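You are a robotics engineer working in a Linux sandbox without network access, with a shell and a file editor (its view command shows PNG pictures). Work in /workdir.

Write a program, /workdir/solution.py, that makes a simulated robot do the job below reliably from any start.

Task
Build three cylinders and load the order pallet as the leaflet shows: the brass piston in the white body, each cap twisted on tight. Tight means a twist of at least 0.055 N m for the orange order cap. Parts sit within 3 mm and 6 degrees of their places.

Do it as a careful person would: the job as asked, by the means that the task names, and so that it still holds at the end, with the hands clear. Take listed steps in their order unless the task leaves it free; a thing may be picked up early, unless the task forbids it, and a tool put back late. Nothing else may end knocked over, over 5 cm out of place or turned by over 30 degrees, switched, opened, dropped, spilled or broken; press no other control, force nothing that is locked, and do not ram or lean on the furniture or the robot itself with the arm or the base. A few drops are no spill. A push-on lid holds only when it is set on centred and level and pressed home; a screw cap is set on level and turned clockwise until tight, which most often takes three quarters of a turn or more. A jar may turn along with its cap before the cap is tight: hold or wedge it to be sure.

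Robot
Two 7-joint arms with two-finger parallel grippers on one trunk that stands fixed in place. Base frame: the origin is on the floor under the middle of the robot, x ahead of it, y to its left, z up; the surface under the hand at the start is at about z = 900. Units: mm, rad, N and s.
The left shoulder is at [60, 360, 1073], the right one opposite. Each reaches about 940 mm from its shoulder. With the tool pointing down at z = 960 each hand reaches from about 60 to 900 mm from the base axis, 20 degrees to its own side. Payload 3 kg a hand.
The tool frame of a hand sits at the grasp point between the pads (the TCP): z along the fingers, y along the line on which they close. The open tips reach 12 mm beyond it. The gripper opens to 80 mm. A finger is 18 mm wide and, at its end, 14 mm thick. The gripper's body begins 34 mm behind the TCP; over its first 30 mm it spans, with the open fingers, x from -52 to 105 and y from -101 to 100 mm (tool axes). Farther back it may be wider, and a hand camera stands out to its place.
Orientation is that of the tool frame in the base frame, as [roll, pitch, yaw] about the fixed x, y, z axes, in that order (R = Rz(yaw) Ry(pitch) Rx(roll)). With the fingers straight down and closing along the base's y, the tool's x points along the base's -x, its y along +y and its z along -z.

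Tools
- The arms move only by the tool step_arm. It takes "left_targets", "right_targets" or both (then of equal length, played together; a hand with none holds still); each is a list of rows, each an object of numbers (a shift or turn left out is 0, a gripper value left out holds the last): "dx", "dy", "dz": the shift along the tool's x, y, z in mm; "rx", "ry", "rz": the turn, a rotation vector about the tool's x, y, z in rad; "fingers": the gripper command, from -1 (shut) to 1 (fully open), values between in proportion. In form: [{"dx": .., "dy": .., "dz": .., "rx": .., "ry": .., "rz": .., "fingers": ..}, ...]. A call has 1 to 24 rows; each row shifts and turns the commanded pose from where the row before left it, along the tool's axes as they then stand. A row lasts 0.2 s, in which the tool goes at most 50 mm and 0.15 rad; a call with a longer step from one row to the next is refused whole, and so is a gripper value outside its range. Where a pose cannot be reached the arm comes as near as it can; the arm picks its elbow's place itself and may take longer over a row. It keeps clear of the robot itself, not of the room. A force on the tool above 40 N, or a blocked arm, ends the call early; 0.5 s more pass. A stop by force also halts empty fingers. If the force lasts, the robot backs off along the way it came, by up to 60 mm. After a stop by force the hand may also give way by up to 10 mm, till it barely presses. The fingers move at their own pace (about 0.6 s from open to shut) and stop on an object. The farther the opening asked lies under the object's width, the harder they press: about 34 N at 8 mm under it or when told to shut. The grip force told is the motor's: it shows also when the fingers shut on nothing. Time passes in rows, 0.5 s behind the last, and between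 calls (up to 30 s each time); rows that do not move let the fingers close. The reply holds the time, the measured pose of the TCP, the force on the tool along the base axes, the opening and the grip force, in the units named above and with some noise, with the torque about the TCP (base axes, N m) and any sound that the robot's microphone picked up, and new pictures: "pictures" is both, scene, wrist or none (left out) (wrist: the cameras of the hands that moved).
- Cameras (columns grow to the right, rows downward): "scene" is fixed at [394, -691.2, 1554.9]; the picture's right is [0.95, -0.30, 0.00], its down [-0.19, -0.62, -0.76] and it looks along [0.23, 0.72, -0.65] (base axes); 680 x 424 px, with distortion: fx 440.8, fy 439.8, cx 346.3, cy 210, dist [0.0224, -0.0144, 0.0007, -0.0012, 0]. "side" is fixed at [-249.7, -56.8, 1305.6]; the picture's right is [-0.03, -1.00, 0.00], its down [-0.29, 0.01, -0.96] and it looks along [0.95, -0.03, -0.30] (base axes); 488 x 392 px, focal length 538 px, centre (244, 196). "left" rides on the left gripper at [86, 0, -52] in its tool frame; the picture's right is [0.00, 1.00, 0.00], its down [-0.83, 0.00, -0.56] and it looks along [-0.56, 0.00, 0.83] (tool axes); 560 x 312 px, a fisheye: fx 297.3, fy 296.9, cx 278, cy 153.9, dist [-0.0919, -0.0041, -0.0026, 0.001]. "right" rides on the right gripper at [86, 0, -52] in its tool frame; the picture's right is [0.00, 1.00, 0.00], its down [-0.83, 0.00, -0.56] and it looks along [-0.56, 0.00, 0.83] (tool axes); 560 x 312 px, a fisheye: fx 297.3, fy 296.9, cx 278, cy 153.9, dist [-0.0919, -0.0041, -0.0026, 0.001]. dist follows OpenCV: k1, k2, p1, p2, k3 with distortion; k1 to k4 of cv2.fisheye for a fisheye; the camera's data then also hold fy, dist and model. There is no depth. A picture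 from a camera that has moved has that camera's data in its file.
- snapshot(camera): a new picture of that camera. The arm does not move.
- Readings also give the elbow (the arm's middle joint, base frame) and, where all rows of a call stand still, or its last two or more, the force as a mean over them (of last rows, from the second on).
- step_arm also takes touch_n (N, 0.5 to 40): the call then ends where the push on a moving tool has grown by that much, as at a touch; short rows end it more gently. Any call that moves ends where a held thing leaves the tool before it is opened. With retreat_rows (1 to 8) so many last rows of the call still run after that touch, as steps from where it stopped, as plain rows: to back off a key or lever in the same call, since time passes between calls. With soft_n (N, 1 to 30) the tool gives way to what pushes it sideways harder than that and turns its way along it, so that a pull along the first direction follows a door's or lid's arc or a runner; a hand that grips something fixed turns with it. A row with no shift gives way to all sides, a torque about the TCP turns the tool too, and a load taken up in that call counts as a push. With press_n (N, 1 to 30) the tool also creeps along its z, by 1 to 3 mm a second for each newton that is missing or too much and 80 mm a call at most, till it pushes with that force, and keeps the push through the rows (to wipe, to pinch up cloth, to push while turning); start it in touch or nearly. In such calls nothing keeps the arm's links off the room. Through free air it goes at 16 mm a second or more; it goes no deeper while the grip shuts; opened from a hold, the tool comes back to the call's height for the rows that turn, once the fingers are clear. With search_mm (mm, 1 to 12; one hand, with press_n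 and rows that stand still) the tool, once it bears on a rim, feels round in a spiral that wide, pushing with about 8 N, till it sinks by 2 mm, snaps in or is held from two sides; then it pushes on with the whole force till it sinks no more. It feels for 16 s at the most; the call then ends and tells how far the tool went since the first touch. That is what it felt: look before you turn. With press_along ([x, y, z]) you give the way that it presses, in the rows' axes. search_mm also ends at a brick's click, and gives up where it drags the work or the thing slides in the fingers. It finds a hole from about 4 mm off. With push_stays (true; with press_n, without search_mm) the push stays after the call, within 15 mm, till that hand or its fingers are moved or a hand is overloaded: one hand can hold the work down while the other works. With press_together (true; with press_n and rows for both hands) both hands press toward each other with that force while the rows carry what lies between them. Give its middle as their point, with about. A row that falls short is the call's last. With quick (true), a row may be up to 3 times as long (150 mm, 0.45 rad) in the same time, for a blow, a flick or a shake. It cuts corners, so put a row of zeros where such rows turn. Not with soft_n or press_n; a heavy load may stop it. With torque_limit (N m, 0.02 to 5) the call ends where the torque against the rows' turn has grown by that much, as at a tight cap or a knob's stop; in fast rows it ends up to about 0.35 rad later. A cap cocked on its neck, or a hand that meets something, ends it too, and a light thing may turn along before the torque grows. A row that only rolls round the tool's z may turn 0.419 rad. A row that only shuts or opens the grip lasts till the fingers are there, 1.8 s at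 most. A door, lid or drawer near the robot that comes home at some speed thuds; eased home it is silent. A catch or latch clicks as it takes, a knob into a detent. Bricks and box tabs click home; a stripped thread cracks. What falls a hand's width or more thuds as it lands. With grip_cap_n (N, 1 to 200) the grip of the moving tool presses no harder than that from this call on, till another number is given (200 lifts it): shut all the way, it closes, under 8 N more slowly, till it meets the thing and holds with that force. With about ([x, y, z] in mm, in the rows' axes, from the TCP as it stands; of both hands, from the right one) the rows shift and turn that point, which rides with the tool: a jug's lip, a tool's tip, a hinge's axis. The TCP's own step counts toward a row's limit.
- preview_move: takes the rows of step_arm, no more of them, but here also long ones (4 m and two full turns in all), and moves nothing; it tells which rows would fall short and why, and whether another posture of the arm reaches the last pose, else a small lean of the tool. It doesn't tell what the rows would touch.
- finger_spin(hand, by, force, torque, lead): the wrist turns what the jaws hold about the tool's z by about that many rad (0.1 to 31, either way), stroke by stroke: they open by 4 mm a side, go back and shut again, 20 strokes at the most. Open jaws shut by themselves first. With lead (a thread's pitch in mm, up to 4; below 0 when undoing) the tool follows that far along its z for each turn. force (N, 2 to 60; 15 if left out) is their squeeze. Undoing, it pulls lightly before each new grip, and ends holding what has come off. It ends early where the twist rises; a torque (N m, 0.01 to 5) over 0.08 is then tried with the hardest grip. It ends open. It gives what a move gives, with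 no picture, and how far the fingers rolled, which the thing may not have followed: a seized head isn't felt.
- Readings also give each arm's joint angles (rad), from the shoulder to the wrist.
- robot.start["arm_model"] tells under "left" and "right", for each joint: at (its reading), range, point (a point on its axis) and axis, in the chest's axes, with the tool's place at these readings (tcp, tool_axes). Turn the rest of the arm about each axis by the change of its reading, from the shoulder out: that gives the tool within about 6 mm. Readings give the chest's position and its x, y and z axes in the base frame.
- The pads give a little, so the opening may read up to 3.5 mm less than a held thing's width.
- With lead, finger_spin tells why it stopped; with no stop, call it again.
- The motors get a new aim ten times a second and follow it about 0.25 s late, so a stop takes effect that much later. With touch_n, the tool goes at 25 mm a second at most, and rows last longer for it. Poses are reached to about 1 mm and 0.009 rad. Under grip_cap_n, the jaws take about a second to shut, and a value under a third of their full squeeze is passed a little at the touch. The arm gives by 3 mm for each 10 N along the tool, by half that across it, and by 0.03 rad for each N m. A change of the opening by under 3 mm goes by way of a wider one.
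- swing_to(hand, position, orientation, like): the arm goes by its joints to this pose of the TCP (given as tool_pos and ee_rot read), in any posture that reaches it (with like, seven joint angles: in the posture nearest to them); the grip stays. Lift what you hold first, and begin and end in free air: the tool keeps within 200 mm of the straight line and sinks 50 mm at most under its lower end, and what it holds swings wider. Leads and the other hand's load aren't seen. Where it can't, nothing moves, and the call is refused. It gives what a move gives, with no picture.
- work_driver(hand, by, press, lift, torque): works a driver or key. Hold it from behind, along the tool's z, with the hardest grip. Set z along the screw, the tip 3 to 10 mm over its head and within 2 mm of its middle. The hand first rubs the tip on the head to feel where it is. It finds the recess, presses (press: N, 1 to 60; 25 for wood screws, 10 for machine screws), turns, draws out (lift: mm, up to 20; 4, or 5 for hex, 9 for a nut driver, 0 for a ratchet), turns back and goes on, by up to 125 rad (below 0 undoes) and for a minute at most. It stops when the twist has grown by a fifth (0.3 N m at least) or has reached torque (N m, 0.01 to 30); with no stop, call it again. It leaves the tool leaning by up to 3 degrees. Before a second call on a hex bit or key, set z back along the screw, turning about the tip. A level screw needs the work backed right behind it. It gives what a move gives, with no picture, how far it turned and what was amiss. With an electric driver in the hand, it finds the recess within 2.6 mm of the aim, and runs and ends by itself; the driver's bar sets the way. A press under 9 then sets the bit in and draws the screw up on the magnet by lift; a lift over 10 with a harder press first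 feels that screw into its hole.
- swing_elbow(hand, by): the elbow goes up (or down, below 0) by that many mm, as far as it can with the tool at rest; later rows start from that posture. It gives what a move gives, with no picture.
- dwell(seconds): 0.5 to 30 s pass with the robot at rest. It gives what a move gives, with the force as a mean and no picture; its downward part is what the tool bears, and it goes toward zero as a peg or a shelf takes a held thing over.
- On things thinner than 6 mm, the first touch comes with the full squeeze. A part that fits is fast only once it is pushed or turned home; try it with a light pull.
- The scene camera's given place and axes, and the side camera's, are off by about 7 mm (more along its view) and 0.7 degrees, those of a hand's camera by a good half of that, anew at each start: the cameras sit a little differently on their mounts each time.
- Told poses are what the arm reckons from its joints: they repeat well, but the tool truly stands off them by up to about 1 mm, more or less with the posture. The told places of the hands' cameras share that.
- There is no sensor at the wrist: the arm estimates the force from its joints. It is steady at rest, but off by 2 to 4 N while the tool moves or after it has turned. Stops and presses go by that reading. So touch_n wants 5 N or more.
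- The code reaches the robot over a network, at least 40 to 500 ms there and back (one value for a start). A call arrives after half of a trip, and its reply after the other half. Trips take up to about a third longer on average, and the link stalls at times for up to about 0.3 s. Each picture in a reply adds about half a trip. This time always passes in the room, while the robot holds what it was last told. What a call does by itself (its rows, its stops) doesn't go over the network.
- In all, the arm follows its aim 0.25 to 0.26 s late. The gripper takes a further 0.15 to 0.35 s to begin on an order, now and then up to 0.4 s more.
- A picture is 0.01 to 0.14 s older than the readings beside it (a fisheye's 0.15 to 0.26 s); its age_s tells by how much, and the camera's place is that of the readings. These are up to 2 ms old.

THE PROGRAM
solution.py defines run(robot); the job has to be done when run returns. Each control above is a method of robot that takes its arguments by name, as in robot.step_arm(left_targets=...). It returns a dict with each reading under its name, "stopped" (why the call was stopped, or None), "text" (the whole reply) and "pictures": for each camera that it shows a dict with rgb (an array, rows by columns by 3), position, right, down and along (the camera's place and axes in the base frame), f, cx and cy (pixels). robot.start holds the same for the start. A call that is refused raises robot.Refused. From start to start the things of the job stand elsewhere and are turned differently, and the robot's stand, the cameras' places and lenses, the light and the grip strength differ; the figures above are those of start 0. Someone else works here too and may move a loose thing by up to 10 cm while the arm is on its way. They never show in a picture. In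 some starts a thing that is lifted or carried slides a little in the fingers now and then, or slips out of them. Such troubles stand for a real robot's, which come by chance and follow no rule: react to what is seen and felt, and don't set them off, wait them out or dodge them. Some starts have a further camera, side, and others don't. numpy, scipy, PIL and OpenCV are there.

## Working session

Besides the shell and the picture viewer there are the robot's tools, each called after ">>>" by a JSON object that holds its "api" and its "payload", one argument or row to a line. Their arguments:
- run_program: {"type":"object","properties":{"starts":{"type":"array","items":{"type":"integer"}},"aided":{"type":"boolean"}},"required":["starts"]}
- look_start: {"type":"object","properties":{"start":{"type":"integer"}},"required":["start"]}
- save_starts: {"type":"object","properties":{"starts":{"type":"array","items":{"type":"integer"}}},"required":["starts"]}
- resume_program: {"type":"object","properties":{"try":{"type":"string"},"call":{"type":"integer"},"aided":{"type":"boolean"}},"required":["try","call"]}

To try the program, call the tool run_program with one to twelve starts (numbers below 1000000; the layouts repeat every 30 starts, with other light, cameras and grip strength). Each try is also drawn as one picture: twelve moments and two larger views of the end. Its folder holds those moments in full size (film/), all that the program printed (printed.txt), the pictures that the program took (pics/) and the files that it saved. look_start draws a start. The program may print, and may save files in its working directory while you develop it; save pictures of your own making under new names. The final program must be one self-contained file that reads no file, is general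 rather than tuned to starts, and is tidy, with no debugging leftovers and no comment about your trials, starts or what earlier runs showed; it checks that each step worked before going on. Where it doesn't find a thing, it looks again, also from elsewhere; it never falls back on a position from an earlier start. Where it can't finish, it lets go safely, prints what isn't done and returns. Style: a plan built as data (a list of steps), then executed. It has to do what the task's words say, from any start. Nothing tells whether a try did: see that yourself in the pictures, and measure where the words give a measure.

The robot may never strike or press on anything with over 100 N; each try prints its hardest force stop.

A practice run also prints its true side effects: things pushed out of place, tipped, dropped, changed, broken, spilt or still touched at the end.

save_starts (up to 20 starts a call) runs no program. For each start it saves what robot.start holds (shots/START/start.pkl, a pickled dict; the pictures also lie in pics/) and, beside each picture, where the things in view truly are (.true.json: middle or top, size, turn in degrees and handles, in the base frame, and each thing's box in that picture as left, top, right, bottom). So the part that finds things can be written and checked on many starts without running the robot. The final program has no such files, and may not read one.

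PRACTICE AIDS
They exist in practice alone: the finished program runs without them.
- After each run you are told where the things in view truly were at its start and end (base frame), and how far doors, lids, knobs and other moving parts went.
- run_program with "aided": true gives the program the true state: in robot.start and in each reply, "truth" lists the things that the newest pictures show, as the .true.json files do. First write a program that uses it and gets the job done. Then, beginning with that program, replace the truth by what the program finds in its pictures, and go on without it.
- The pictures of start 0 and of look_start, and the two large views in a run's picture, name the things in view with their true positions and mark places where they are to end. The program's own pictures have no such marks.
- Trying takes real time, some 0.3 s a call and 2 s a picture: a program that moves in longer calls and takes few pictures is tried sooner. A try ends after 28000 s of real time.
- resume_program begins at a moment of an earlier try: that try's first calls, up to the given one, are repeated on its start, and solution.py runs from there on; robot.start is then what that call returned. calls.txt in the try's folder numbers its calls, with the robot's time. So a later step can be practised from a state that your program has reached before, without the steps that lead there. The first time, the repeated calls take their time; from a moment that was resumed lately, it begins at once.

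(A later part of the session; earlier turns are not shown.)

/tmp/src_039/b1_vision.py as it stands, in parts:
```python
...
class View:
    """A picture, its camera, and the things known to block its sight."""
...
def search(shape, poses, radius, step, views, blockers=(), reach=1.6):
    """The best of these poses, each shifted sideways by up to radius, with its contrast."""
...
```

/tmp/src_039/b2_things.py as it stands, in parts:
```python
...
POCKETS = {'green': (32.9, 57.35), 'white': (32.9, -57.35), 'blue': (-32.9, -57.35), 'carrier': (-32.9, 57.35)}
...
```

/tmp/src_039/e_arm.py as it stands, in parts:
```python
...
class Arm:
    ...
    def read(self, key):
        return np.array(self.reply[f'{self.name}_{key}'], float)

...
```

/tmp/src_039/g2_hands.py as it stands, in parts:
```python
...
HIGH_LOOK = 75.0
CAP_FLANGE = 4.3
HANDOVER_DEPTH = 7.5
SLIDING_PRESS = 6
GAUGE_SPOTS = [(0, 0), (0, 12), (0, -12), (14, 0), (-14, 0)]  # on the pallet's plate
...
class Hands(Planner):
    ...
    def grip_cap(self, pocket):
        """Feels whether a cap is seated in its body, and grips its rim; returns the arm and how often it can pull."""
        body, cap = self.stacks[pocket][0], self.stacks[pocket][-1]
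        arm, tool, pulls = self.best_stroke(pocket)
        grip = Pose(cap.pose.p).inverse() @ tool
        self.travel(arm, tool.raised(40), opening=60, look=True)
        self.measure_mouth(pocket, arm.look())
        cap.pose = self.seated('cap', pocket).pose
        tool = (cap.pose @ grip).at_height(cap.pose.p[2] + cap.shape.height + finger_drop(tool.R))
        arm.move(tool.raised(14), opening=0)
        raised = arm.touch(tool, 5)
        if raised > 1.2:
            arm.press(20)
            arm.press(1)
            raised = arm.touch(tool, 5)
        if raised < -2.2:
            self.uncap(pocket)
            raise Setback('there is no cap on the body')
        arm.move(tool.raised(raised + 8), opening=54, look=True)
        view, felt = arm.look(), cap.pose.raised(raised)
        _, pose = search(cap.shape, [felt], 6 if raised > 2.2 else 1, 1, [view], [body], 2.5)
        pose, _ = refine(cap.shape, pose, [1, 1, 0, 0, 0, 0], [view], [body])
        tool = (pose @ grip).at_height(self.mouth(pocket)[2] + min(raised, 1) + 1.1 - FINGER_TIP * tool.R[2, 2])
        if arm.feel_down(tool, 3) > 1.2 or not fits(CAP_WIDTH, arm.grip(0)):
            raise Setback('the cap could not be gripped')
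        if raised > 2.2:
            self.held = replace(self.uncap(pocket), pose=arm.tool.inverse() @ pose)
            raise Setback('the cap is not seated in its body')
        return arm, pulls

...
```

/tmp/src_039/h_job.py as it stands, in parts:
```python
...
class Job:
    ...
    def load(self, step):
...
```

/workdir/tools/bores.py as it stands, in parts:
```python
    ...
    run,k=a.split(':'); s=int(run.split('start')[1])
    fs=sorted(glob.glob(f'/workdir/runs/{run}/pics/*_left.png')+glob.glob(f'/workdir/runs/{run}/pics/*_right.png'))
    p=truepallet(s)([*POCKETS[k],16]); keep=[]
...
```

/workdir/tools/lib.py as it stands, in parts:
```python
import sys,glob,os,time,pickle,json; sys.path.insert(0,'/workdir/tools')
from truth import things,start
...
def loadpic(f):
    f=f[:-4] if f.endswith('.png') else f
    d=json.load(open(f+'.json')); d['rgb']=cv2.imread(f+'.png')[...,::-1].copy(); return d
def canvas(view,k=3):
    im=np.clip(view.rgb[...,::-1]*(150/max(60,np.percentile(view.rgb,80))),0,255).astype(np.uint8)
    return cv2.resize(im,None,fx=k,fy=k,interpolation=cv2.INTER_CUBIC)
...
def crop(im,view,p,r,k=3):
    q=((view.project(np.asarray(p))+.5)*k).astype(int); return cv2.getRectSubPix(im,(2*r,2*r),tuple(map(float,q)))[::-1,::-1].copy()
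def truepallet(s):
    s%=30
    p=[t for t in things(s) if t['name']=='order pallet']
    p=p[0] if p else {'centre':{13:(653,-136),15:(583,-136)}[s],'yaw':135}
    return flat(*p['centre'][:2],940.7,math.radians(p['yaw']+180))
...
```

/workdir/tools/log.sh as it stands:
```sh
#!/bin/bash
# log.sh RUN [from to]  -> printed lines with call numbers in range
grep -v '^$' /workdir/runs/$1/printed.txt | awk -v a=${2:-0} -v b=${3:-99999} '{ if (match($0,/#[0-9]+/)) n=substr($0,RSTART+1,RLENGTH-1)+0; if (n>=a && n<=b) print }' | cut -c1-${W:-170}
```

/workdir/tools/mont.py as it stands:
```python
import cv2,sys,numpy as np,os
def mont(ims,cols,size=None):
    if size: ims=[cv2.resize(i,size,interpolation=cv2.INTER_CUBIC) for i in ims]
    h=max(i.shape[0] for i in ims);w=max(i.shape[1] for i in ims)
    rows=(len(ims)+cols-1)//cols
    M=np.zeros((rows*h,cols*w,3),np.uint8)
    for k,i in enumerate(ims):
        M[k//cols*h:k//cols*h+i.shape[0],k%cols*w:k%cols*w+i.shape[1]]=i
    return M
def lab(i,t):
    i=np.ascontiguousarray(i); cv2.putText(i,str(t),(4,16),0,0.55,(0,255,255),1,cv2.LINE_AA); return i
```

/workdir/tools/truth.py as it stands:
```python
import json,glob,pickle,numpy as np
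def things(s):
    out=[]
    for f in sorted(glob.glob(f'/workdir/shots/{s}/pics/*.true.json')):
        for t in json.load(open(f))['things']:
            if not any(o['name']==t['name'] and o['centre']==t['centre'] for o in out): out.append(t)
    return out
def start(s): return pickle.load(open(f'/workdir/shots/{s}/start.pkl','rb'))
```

View /tmp/a.png

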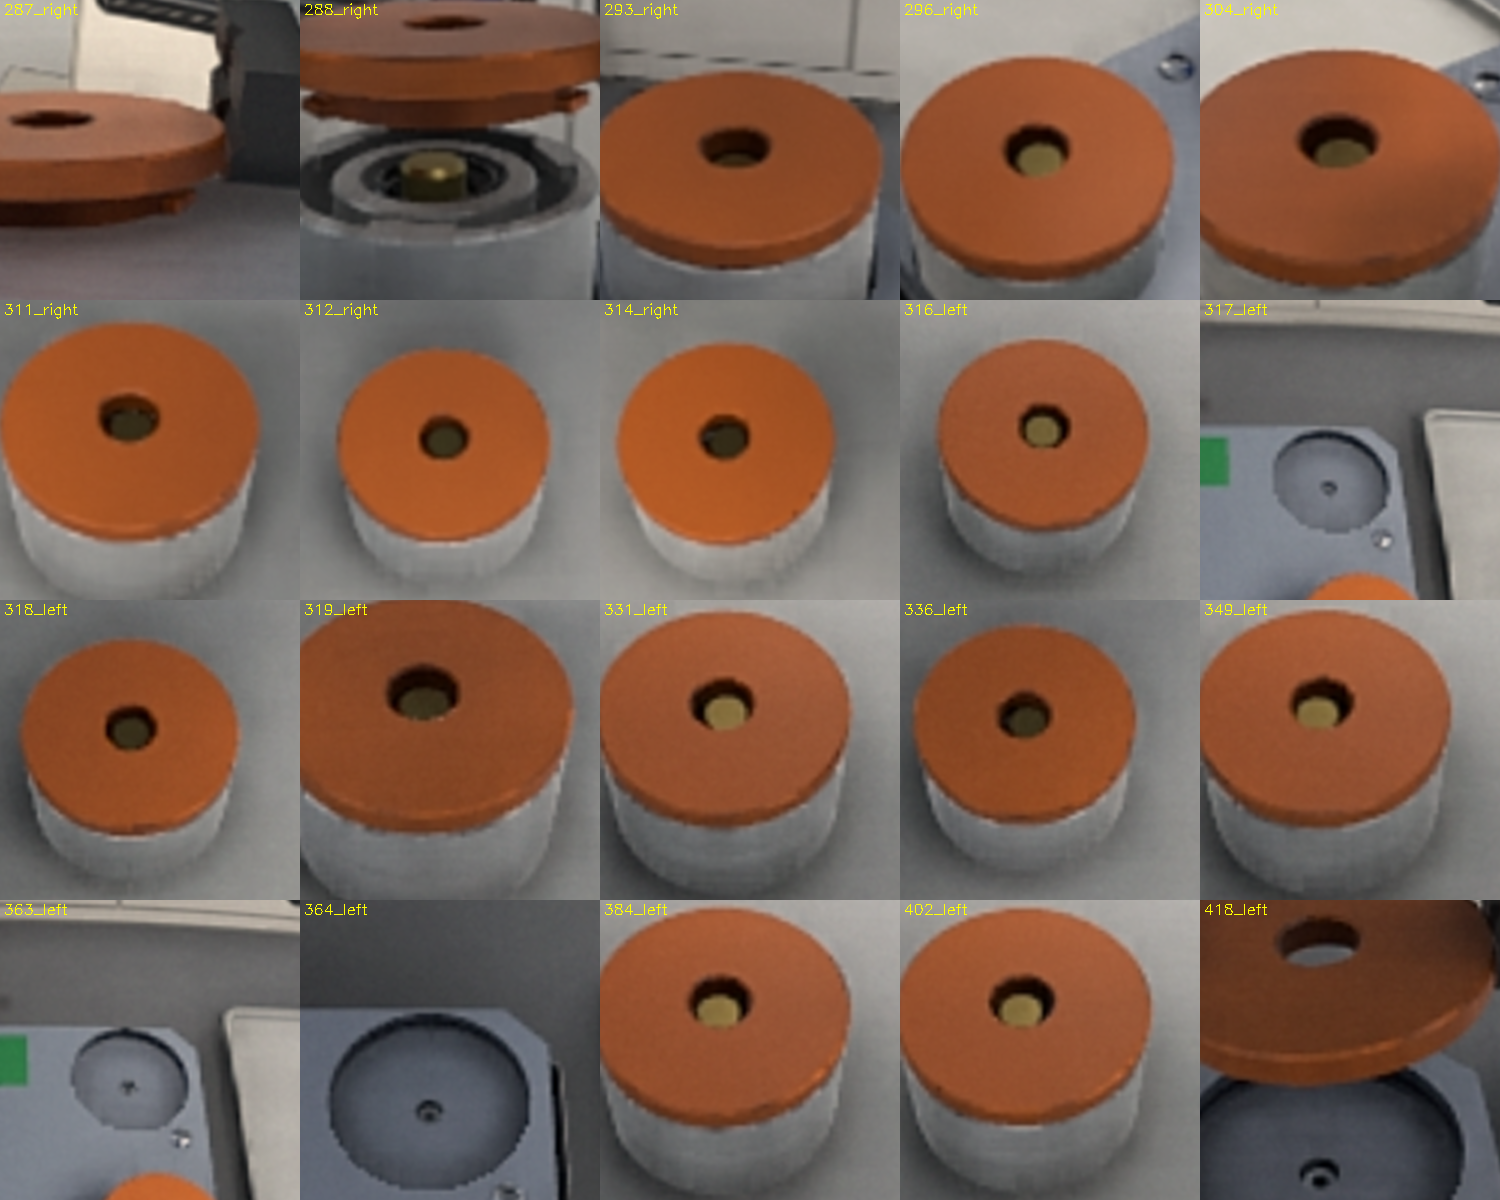

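```bash
cd /workdir && cat > tools/raised.py <<'E'
import json,glob,sys,numpy as np
# felt cap heights, from the two looks of grip_cap
out=[]
for run in sorted(sum([glob.glob('/workdir/runs/%s*'%a) for a in sys.argv[1:]],[])):
    fs=sorted(glob.glob(run+'/pics/*_left.json')+glob.glob(run+'/pics/*_right.json')); J=[(int(f.split('/')[-1][:3]),f.split('_')[-1][0],json.load(open(f))) for f in fs]
    row=[]
    for (n,h,a),(m,g,b) in zip(J,J[1:]):
        d=np.array(b['position'])-a['position']
        if h==g and 4<=m-n<=12 and np.linalg.norm(d[:2])<5 and -34<d[2]<-22 and np.linalg.norm(np.array(a['along'])-b['along'])<0.03 and 1050<a['position'][2]<1085 and n>150:
            row.append('%s%d %.1f%s'%(h,n,d[2]+29,'*' if m-n>6 else ''))
    print(run.split('/')[-1],row)
E
python3 tools/raised.py 034 035 036 039
```

```text
034_start200 ['l215 -0.1', 'l255 1.4*', 'l300 0.4']
034_start201 ['l235 -0.1', 'l259 -1.1', 'l291 0.2', 'l332 0.5']
034_start202 ['r275 1.5', 'r316 0.2*', 'r361 1.1']
034_start203 ['l249 3.9*', 'l284 0.8', 'l325 1.4', 'l366 0.0']
034_start204 ['r237 -0.7', 'r261 -0.3', 'r301 2.1*', 'r346 1.0']
034_start205 ['r244 2.7', 'r288 0.8*', 'r333 0.3', 'r361 -0.1']
034_start206 ['r247 -0.1', 'r288 2.7', 'l330 0.3']
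034_start207 ['l205 0.2', 'l246 1.4', 'l287 1.5']
034_start208 ['r254 0.6', 'r295 0.5*', 'r341 0.3']
034_start209 ['r242 0.8', 'r285 0.9*', 'r330 1.0']
034_start210 ['r233 0.3', 'r275 0.6*', 'r320 0.8']
034_start211 ['r254 1.8', 'r296 0.4*', 'r342 0.8']
035_start212 ['l222 1.0', 'l263 0.7', 'l315 0.2']
035_start213 ['l206 0.8', 'l257 0.3', 'l298 0.6']
035_start214 ['l235 1.2', 'l296 0.9*', 'r382 1.3']
035_start215 ['r256 0.4', 'r306 -0.6*', 'r352 -0.3']
035_start216 ['r246 -0.8', 'r287 0.3*', 'r333 0.5']
035_start217 ['r246 0.7', 'r270 -0.2', 'r306 1.4*', 'r352 1.1']
035_start218 ['l210 0.4', 'l251 -0.1', 'l293 0.7']
035_start219 ['r346 2.1', 'r387 1.1*', 'l432 0.9']
035_start220 ['l242 0.2', 'l311 1.2*', 'l381 0.3']
035_start221 ['r302 -0.2', 'r343 2.2*', 'r389 0.8']
035_start222 ['l240 1.1', 'l281 1.6*', 'l326 1.1']
035_start223 ['r315 1.0', 'r356 0.7*', 'r401 1.6']
036_start224 ['l251 0.8', 'l276 0.4', 'l306 1.0*', 'l334 0.6', 'l358 -0.4', 'l382 0.6', 'l416 -0.1', 'l444 -0.8']
036_start225 ['r253 1.4', 'r294 0.7*', 'r356 0.3']
036_start226 ['l248 -0.7', 'l288 0.2', 'l329 0.6']
036_start227 ['l267 0.8', 'l307 1.0*', 'l352 0.1']
036_start228 ['r240 1.2', 'r282 0.6*', 'r327 0.5']
036_start229 ['r231 0.9', 'r272 -0.7*', 'l318 0.8']
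036_start230 ['l209 0.3', 'l249 2.8', 'l290 0.3']
036_start231 ['l207 1.2', 'l232 0.1', 'l290 1.3*', 'l335 0.8', 'l363 -1.2']
036_start232 ['r251 0.7', 'r292 0.0*', 'r338 2.5']
036_start233 ['l240 1.3', 'l281 0.0*', 'l326 0.9']
036_start234 ['r265 0.6', 'r315 0.9*', 'r360 0.5']
036_start235 ['r228 1.8', 'r270 -0.1']
039_start236 ['r314 0.2', 'r355 1.8', 'l397 1.7']
039_start237 ['l218 0.9', 'l260 2.3*', 'l305 1.9']
039_start238 ['r258 1.6', 'r299 0.2*', 'r344 -1.2']
039_start239 ['r256 1.9', 'r298 1.1*', 'r324 1.2', 'r368 0.9']
039_start240 ['r255 0.6', 'r304 1.1', 'l356 -0.3']
039_start241 ['r249 2.1*', 'r296 1.5*']
039_start242 ['l239 0.9', 'l280 1.8*', 'l337 1.3', 'l365 -0.9']
039_start243 ['l210 1.0', 'l251 1.6', 'l292 1.1']
039_start244 ['l240 0.6', 'r288 1.5*', 'r334 2.1']
039_start245 ['r275 -0.1', 'r316 -0.2*', 'r362 -0.3']
039_start246 ['r245 2.0', 'r286 0.0*', 'r332 0.0']
039_start247 ['r231 -0.2', 'r273 0.1', 'r315 0.8']
```

```bash
cd /workdir && grep -l "not seated" runs/*/printed.txt; python3 - <<'E'
import glob,re
for run in sorted(glob.glob('runs/02[4-9]*')+glob.glob('runs/03[0-37]*')):
    try: L=open(run+'/printed.txt').read().split('\n')
    except: continue
    row=[]
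    for i,l in enumerate(L):
        if 'grip_cap' in l:
            j=i-1; s=[]
            while j>0 and 'measure_mouth' not in L[j]:
                m=re.search(r'feel_down: short (-?[\d.]+)',L[j])
                if m: s.insert(0,float(m.group(1)))
                j-=1
            row.append('/'.join('%.1f'%(v-5) for v in s[1:-1:2])+('!' if 'raised' in l else ''))
    if row: print(run[5:],row)
E
tools/log.sh 037_start235 186 264 | cut -c1-150
```

```text
runs/022_start2/printed.txt
runs/034_start203/printed.txt
runs/039_start241/printed.txt
024_start11 ['0.9', '1.3/1.5', '1.0']
024_start13 ['0.5', '1.1']
024_start14 ['0.6', '1.3/1.3', '0.5']
024_start17 ['0.8', '1.4/1.1', '0.8']
024_start18 ['0.7', '1.2/1.2', '0.7']
024_start20 ['0.6', '1.0', '0.7']
024_start21 ['0.4', '0.8', '0.4']
024_start22 ['0.9', '1.3/1.4', '0.7']
024_start4 ['0.7', '0.4', '1.2/1.3', '1.0']
024_start5 ['0.8', '0.6', '1.5/1.5', '0.8']
024_start6 ['0.7', '1.3/1.3', '1.1', '0.8', '0.5']
024_start9 ['0.9', '1.5/1.1', '0.9']
026_start16 ['0.6', '1.0']
026_start2 ['0.7', '1.3/1.3']
026_start24 ['0.7']
026_start25 ['1.7/1.5', '!', '!', '!', '!', '!', '!', '!', '!', '!', '!', '!', '!', '!', '!', '!', '!']
026_start28 ['0.8', '0.7']
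031_start29 ['0.9', '0.2']
032_start100 ['0.8', '1.2/1.4', '0.8']
032_start102 ['0.9', '0.5', '1.5/1.5', '1.0']
032_start105 ['0.6', '1.0', '0.5', '0.0']
032_start106 ['0.6', '0.9', '0.9']
032_start109 ['1.0', '1.6/1.3', '1.0', '0.3', '0.0']
032_start113 ['0.5']
032_start90 ['0.7', '1.2/1.2', '1.0']
032_start91 ['0.7', '1.5/1.3', '0.6']
032_start92 ['0.3', '0.7', '0.2']
032_start93 ['0.8', '1.3/1.4', '0.7']
032_start97 ['0.7', '1.0', '0.6']
032_start98 ['0.6']
037_start235 ['0.7', '1.1', '0.4']
#186   place: v76 T green [753, -13] y13 t0 z[934, 959] | red [753, -13] y-35 t0 z[937, 958] | black [753, -13] y-82 t0 z[942, 956]
#186   measure_mouth: v76 pallet [689.23 -30.49] -45.22 body [ 0.1  -0.61] h5 p0.29
#186   evidence: v76 spring green 0.89
#186 t457 pick> right cap at [ 126.34 -269.47    0.  ] cost 0.0 h-4 p-0.00 open 54
#187   measure: v77 0.97 [ 586.5  -310.65  900.5 ] lean 0  T orange [586, -309] y108 t0 z[900, 908]
#188   measure: v78 0.96 [ 586.23 -310.5   900.5 ] lean 0  T orange [586, -309] y108 t0 z[900, 908]
#190   feel_down: short 0.6 err [-0.07  0.38] F [-1.7 -0.9 -2.4]
#191   pick: w38.3 held [ 0.06 -0.01 17.7 ] ax [-0.11  0.09]
#193   feel_down: short 0.4 err [ 0.85 -0.23] F [-1.  -0.9  1.5]
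#194   feel_down: short 5.7 err [ 0.01 -0.72] F [0.4 2.2 0.1]
#195   feel_down: short 5.7 err [0.19 0.36] F [ 0.1 -0.6 -0.1]
#196   gauge: v79 aside 0.3 held [ 0.11 -0.26 17.4 ] ax [-0.11  0.09] w38.3
#197   measure_mouth: v80 pallet [689.28 -30.9 ] -45.09 body [-0.8  -0.72] h-4 p0.01
#198   feel_down: short 0.1 err [0.23 0.13] F [0.8 0.7 1.7]
#199   feel_down: short 1.2 err [0.06 0.13] F [ 1.3 -0.4  1.8]
#201   place: v81 T black [623, -47] y-31 t0 z[942, 956] | blue [624, -47] y61 t0 z[934, 959] | red [624, -47] y-52 t0 z[937, 958] | orange [624, -47]
#201   measure_mouth: v81 pallet [689.37 -30.96] -45.16 body [-0.5  -0.63] h-4 p-0.00
#201   evidence: v81 cap blue 0.95
#203   measure_mouth: v82 pallet [688.83 -32.17] -45.24 body [-0.31  0.38] h-114 p0.00
#205   feel_down: short 5.7 err [ 0.36 -0.35] F [ 1.1 -0.1  1.9]
#206   feel_down: short 5.7 err [0.22 0.07] F [ 0.4 -1.8  0.3]
#208   feel_down: short -0.1 err [-0.29 -0.07] F [ 1.1  0.5 -0.8]
#209   grip_cap: right pulls 8 w38.6 h-114 p0.00 z 973.9
#212   twist: 0.12 z 971.4 w38.9 F [-3.7  0.5 27.9]
#214   twist: 0.08 z 971.4 w38.9 F [-5.5 -1.4 28.8]
#216   twist: 0.13 z 971.2 w38.9 F [-5.8  0.5 26.5]
#218   twist: 0.08 z 971.2 w38.9 F [-3.9  0.5 28.7]
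#220   twist: 0.08 z 971.2 w38.9 F [-2.8 -0.1 28.2]
#222   twist: 0.11 z 971.2 w38.9 F [-2.8  1.1 28.2]
#223   eased z 971.8 F [-1.   1.7  1.6]
#225   tighten: True [0.12 0.08 0.13 0.08 0.08 0.11] T black [624, -48] y-100 t0 z[942, 956] | blue [625, -49] y-7 t0 z[934, 959] | red [625, -49] y-1
#225 t548 pick> right cap at [ -44.08 -162.61    3.9 ] cost 3.8 h25 p-0.00 open 54
#226   measure: v85 0.98 [ 541.78 -113.96  904.4 ] lean 0  T orange [542, -113] y65 t0 z[904, 912]
#227   measure: v86 0.97 [ 541.93 -114.02  904.4 ] lean 0  T orange [542, -113] y65 t0 z[904, 912]
#229   feel_down: short 0.0 err [-0.29 -0.34] F [ 1.7 -1.3  0.8]
#230   pick: w38.6 held [ 0.29  0.01 18.  ] ax [-0.   -0.09]
#232   feel_down: short 0.0 err [-0.  -0.4] F [ 1.  -0.3 -1.3]
#233   feel_down: short 5.8 err [-0.09 -0.48] F [ 0.  -0.8  1.3]
#234   feel_down: short 5.8 err [-0.29  0.54] F [0.1 1.2 1.6]
#235   gauge: v87 aside 1.3 held [-1.02 -0.25 17.8 ] ax [-0.   -0.09] w38.3
#236   measure_mouth: v88 pallet [689.74 -31.83] -44.78 body [ 0.39 -0.28] h-4 p-0.00
#237   feel_down: short -0.0 err [-0.32  0.2 ] F [-1.6  1.1  0.1]
#238   feel_down: short 1.9 err [-0.18 -0.13] F [1.  1.1 1.1]
#240   place: v89 T white [672, -95] y94 t0 z[934, 957] | brass [672, -95] y98 t0 z[937, 958] | black [672, -96] y49 t0 z[942, 956] | orange [672, -95
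#240   measure_mouth: v89 pallet [689.54 -31.84] -44.82 body [-0. -0.] h-4 p-0.00
#240   evidence: v89 cap white 0.95
#242   measure_mouth: v90 pallet [689.04 -33.23] -45.04 body [0. 0.] h-124 p-0.00
#244   feel_down: short 6.0 err [-0.22 -1.04] F [-0.9  1.6  1.2]
#245   feel_down: short 6.1 err [0.28 0.16] F [ 0.5 -1.4  1.2]
#247   feel_down: short -0.3 err [-0.26 -0.33] F [-0.1  0.3 -0.5]
#248   grip_cap: right pulls 6 w38.3 h-124 p-0.00 z 971.0
#251   twist: -0.04 z 968.9 w38.6 F [-6.   0.6 26.7]
#253   twist: 0.12 z 968.8 w38.6 F [-1.9  1.5 25.8]
#255   twist: 0.17 z 968.8 w38.6 F [-2.9  1.7 28.4]
#257   twist: 0.17 z 968.8 w38.6 F [-3.7  2.4 27.9]
#259   twist: 0.13 z 968.8 w38.6 F [-0.8  3.1 27.6]
#261   twist: 0.11 z 968.9 w38.6 F [-1.9  4.2 29.6]
#262   eased z 969.2 F [0.6 2.9 1.6]
#264   tighten: True [-0.04  0.12  0.17  0.17  0.13  0.11] T white [672, -97] y27 t0 z[934, 957] | brass [672, -98] y31 t0 z[937, 958] | black [671, -
#264 t639 pick> right cap at [ -28.5  -283.03    3.9 ] cost 4.2 h-4 p-0.00 open 54
```

```bash
cd /workdir && sed -n '/^def search/,/^def track/p' src/b1_vision.py src/b2_things.py src/d_find.py | head -120; grep -n 'SURE\b.*=\|FAINT.*=' src/[a-y]*.py | head -3; sed -n 68,76p src/b2_things.py
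```

```text
def search(shape, poses, radius, step, views, blockers=(), reach=1.6):
    """The best of these poses, each shifted sideways by up to radius, with its contrast."""
    offsets = np.arange(-(radius // step), radius // step + 1) * step
    shifts, best = grid(offsets, offsets, [0]), (-1.0, poses[0])
    for pose in poses:
        scores = contrast(shape, pose, shifts, views, blockers, reach)
        if scores.max() > best[0]:
            best = scores.max(), pose.moved(shifts[scores.argmax()])
    return best


def find_edges(shape, pose, view, blockers, reach):
    """Looks across each expected edge: the points found, their pixels and normals, and how many were sought."""
    steps, found, sought = np.arange(-reach - 2, reach + 2.1, 0.5), [], 0
    for tone, points, tangents in visible_edges(shape, pose, view, blockers)[0]:
        pixels, normals = pixels_and_normals(view, pose(points), tangents @ pose.R.T)
        across = pixels[:, None] + steps[:, None] * normals[:, None]
        slope = -2 * gaussian_filter1d(sample(view.layer(tone, True), across), 1.4, axis=1, order=1)
        slope /= sample(view.layer('light', True), across).mean(1, keepdims=True) + 20
        if tone == 'white':  # its shaded side may be darker than what lies behind it
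            slope = np.abs(slope)
        rows, peak = np.arange(len(points)), 4 + slope[:, 4:-4].argmax(1)
        before, at, after = (slope[rows, peak + k] for k in (-1, 0, 1))
        offset = steps[peak] + 0.25 * (before - after) / np.minimum(before - 2 * at + after, -1e-6)
        good = (at > 0.025) & (at >= before) & (at >= after)
        if tone in COLOURS:
            good &= sample(view.layer(tone), pixels + (offset[:, None] - 2) * normals) > 0.3
        found.append((points[good], (pixels + offset[:, None] * normals)[good], normals[good]))
        sought += len(points)
    return (*(joined(found) if found else (np.zeros((0, 3)), np.zeros((0, 2)), np.zeros((0, 2)))), sought)


def misses(view, pose, marks, camera=None):
    points, pixels, normals, _ = marks
    return ((view.project(pose(points), camera) - pixels) * normals).sum(1)


def solve(errors, x, spread, scale):
    """Robust least squares on pixel errors; each unknown is drawn toward 0 within its spread."""
    free = spread > 0

    def residuals(y):
        full = np.zeros(len(x))
        full[free] = y * spread[free]
        e = errors(full)
        return np.concatenate([np.sign(e) * scale * np.sqrt(np.log1p((e / scale) ** 2)), y])

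    result = np.zeros(len(x))
    result[free] = least_squares(residuals, x[free] / spread[free], max_nfev=12, xtol=1e-3).x * spread[free]
    return result


def refine(shape, pose, spread, views, blockers=(), reaches=(4, 2.5, 2), frame=None):
    """The pose that fits the edges best, and the share of the edges that lie where it puts them.

    spread tells how far the pose may be off along and about the axes of frame.
    """
    frame, x = frame or pose, np.zeros(6)
    offset = frame.inverse() @ pose
    for reach in reaches:
        marks = [find_edges(shape, frame.nudged(x) @ offset, view, blockers, reach) for view in views]

        def errors(y):
            tried = frame.nudged(y) @ offset
            return np.concatenate([misses(view, tried, m) for view, m in zip(views, marks)])

        x = solve(errors, x, np.asarray(spread, float), reach / 3)
    return frame.nudged(x) @ offset, (np.abs(errors(x)) < 1.1).sum() / max(sum(m[3] for m in marks), 20)


def track(shape, pose, spread, others, radius, view, blockers=(), frame=None):
src/f2_scout.py:5:SURE, LIKELY, FAINT, GLIMPSE = 0.6, 0.45, 0.3, 0.15  # degrees of fit
def body(tone, height, bore):
    rings = [(-17.1, height), (12.3, height - 0.55), (-bore, height - 0.55)]
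    shape = Lathe(tone, [(19.8, 0, height)], rings + [(19.8, height)] * (tone == 'white'), 0.15)
    return Kind(shape, (height - 11,), 39.6, 2.5, POCKET_DEPTH)


def piston(tone, radius, sink):
    return Kind(Lathe(tone, [(radius, 0, 4), (3.7, 4, 21)], bevel=0.55), (14,), 7.4, 3, sink)
```

```bash
cd /workdir && grep -v '^$' runs/022_start2/printed.txt | grep -B9 -A1 'not seated' | cut -c1-170 | head -40; grep -v '^$' runs/034_start203/printed.txt; python3 - <<'E'
import sys; sys.path.insert(0,'/workdir/tools')
from lib import *
T=[]
R='runs/034_start203/pics/'; P=truepallet(203); w=P([*POCKETS['blue'],21])
fs=[f for f in sorted(glob.glob(R+'*_left.png')) if 232<=int(f.split('/')[-1][:3])<=262]
for f in fs[:10]:
    v=View(loadpic(f)); im=crop(canvas(v,3),v,w,150); cv2.putText(im,f.split('/')[-1][:8],(3,14),0,0.5,(0,255,255),1); T.append(im); print(f[-12:],v.camera.p)
T+=[0*T[0]]*(10-len(T))
cv2.imwrite('/tmp/a.png',np.vstack([np.hstack(T[i:i+5]) for i in range(0,10,5)]))
E
```

```text
#268   measure_held: v102 held [-1.05  0.05 19.54] ax [12.9  -0.31] sh0.97 w38.3
#268   measure_mouth: v102 pallet [358.59 466.26] -0.11 sh1.00 body [-0.55  0.02] sh0.90 h0 p-0.19
#269   feel_down: short 8.9 err [1.48 0.01] F [-0.2 -0.3 -0.7]
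#270   feel_down: short 3.5 err [1.6  0.14] F [-0.7  0.4  2.6]
#272   place: v103 T white [391, 408] y-103 t0 z[934, 957] | brass [391, 409] y-111 t0 z[937, 958] | black [390, 409] y135 t0 z[942, 956] | orange [389, 409] y-169 t1 z[9
#272   measure_mouth: v103 pallet [359.16 465.74] -0.18 sh1.00 body [-0.  0.] sh0.00 h0 p-0.23
#272   evidence: v103 cap white 0.96
#273   measure_mouth: v104 pallet [358.74 466.05] -0.23 sh0.95 body [-0. -0.] sh0.10 h50 p0.00
#275   feel_down: short 8.9 err [-0.49 -0.18] F [1.  0.9 0. ]
#275   grip_cap raised the cap is not seated in its body
#275   tighten raised the cap is not seated in its body
setback, tighten the cap (white pocket): the cap is not seated in its body
#278 t640 pick> left cap at [ 33.52 -57.67  56.6 ] cost 0.8 h0 p-0.00 open 54
setback, load the cap (blue pocket): stopped in row 8 (left hand): the held thing left the tool; the commanded pose is now the measured one
setback, tighten the cap (blue pocket): the cap is not seated in its body
done
232_left.png [ 369.4  552.4 1037.7]
233_left.png [ 388.8  194.9 1045.9]
234_left.png [389.5 193.7 991.6]
243_left.png [ 323.1  423.9 1009.3]
244_left.png [ 289.1  367.9 1039.1]
247_left.png [ 284.   427.5 1202.3]
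248_left.png [ 316.   333.5 1115.4]
249_left.png [ 301.4  409.5 1063.4]
258_left.png [ 299.2  409.7 1038.3]
```

View /tmp/a.png

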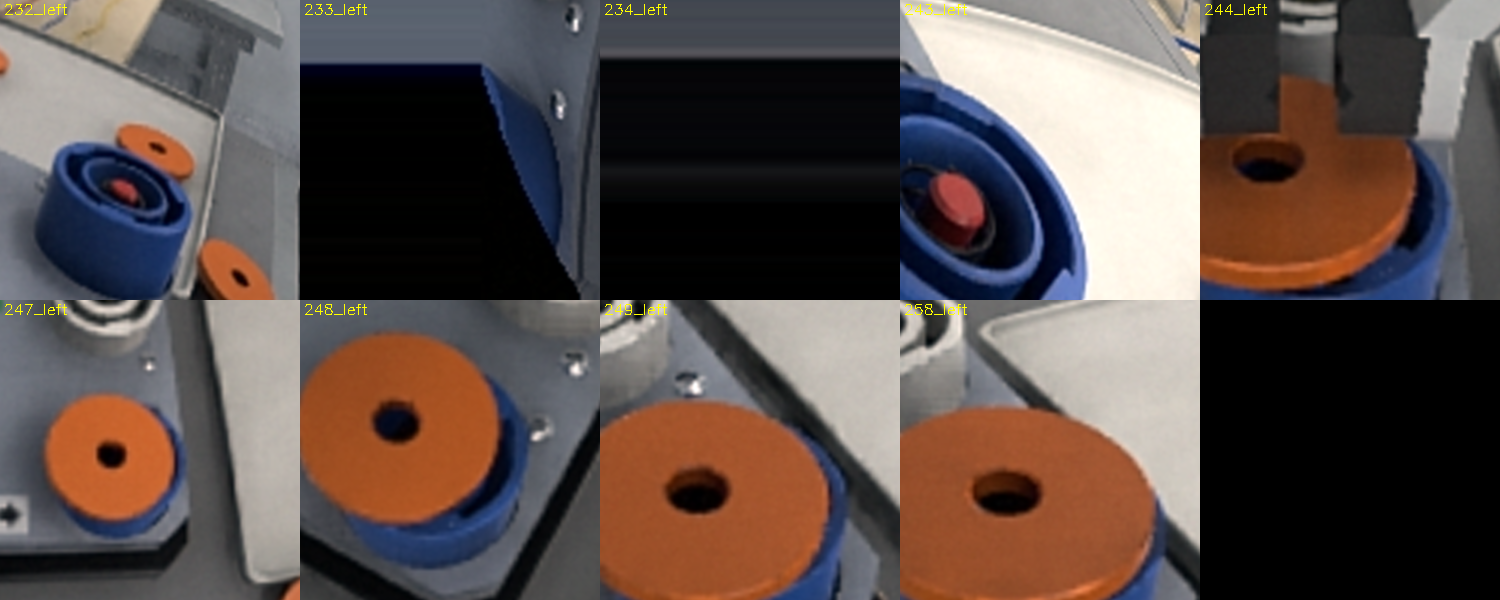

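```bash
cd /workdir && grep -v '^$' runs/022_start2/printed.txt | grep -B3 'grip_cap' | cut -c1-120; grep -n -A22 'def grip_cap' runs/022_start2/solution.py | head -30; grep -v '^$' runs/022_start2/printed.txt | grep '^#272   place' 
```

```text
#240   measure_mouth: v96 pallet [359.21 466.49] -0.28 sh1.00 body [-0.17 -0.15] sh0.35 h50 p-0.00
#242   feel_down: short 5.4 err [-0.41  0.16] F [1.2 0.1 0.5]
#244   feel_down: short -0.9 err [ 0.95 -0.06] F [-0.2  0.7  1.4]
#245   grip_cap: left pulls 6 w38.5 h50 p-0.00 z 972.9
--
#272   evidence: v103 cap white 0.96
#273   measure_mouth: v104 pallet [358.74 466.05] -0.23 sh0.95 body [-0. -0.] sh0.10 h50 p0.00
#275   feel_down: short 8.9 err [-0.49 -0.18] F [1.  0.9 0. ]
#275   grip_cap raised the cap is not seated in its body
1708:    def grip_cap(self, pocket):
1709-        """Feels whether a cap is seated in its body, and grips its rim; returns the arm and how often it can pull."""
1710-        body, cap = self.stacks[pocket][0], self.stacks[pocket][-1]
1711-        arm, tool, pulls = self.best_stroke(pocket)
1712-        grip = Pose(cap.pose.p).inverse() @ tool
1713-        self.travel(arm, tool.raised(40), opening=60, look=True)
1714-        self.measure_mouth(pocket, arm.look())
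1715-        cap.pose = self.seated('cap', pocket).pose
1716-        top = cap.pose.p[2] + cap.shape.height
1717-        tool = (cap.pose @ grip).at_height(top + finger_drop(tool.R))
1718-        arm.move(tool.raised(14), opening=0)
1719-        raised = arm.feel_down(tool.raised(-5), 2) - 5
1720-        if abs(raised) > 2.2:
1721-            cap.pose = cap.pose.raised(CAP_FLANGE)
1722-            self.loose.append(self.stacks[pocket].pop())
1723-            self.twists[pocket].clear()
1724-            raise Setback('the cap is not seated in its body')
1725-        arm.move(tool.raised(raised + 8), opening=54, look=True)
1726-        view = arm.look()
1727-        pose, cap.score = refine(cap.shape, cap.pose, [1, 1, 1, 0, 0, 0], [view], [body])
1728-        pose = view.level(pose, UP * cap.shape.height, top)
1729-        tool = (pose @ grip).at_height(top + raised - CAP_GRIP - FINGER_TIP * tool.R[2, 2])
1730-        if arm.feel_down(tool, 3) > 1.2 or not KINDS['cap'].fits(arm.grip(0)):
#272   place: v103 T white [391, 408] y-103 t0 z[934, 957] | brass [391, 409] y-111 t0 z[937, 958] | black [390, 409] y135 t0 z[942, 956] | orange [389, 409] y-169 t1 z[956, 966]
```

```bash
cd /workdir && python3 - <<'E'
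p='src/g2_hands.py'; s=open(p).read()
s=s.replace("CAP_FLANGE = 4.3\n","CAP_FLANGE = 4.3\nCAP_ON_RIM = 3.0  # a cap that is felt higher than this over its seat lies on the body's rim\n")
assert s.count('raised > 2.2')==2
s=s.replace('raised > 2.2','raised > CAP_ON_RIM')
open(p,'w').write(s)
E
tools/build.sh; awk 'length>120' solution.py | wc -l; diff solution.py runs/039_start241/solution.py; cp -r src /tmp/src_040
```

```text
2200 solution.py
0
1721d1720
< CAP_ON_RIM = 3.0  # a cap that is felt higher than this over its seat lies on the body's rim
1983c1982
<         _, pose = search(cap.shape, [felt], 6 if raised > CAP_ON_RIM else 1, 1, [view], [body], 2.5)
---
>         _, pose = search(cap.shape, [felt], 6 if raised > 2.2 else 1, 1, [view], [body], 2.5)
1988c1987
<         if raised > CAP_ON_RIM:
---
>         if raised > 2.2:
```

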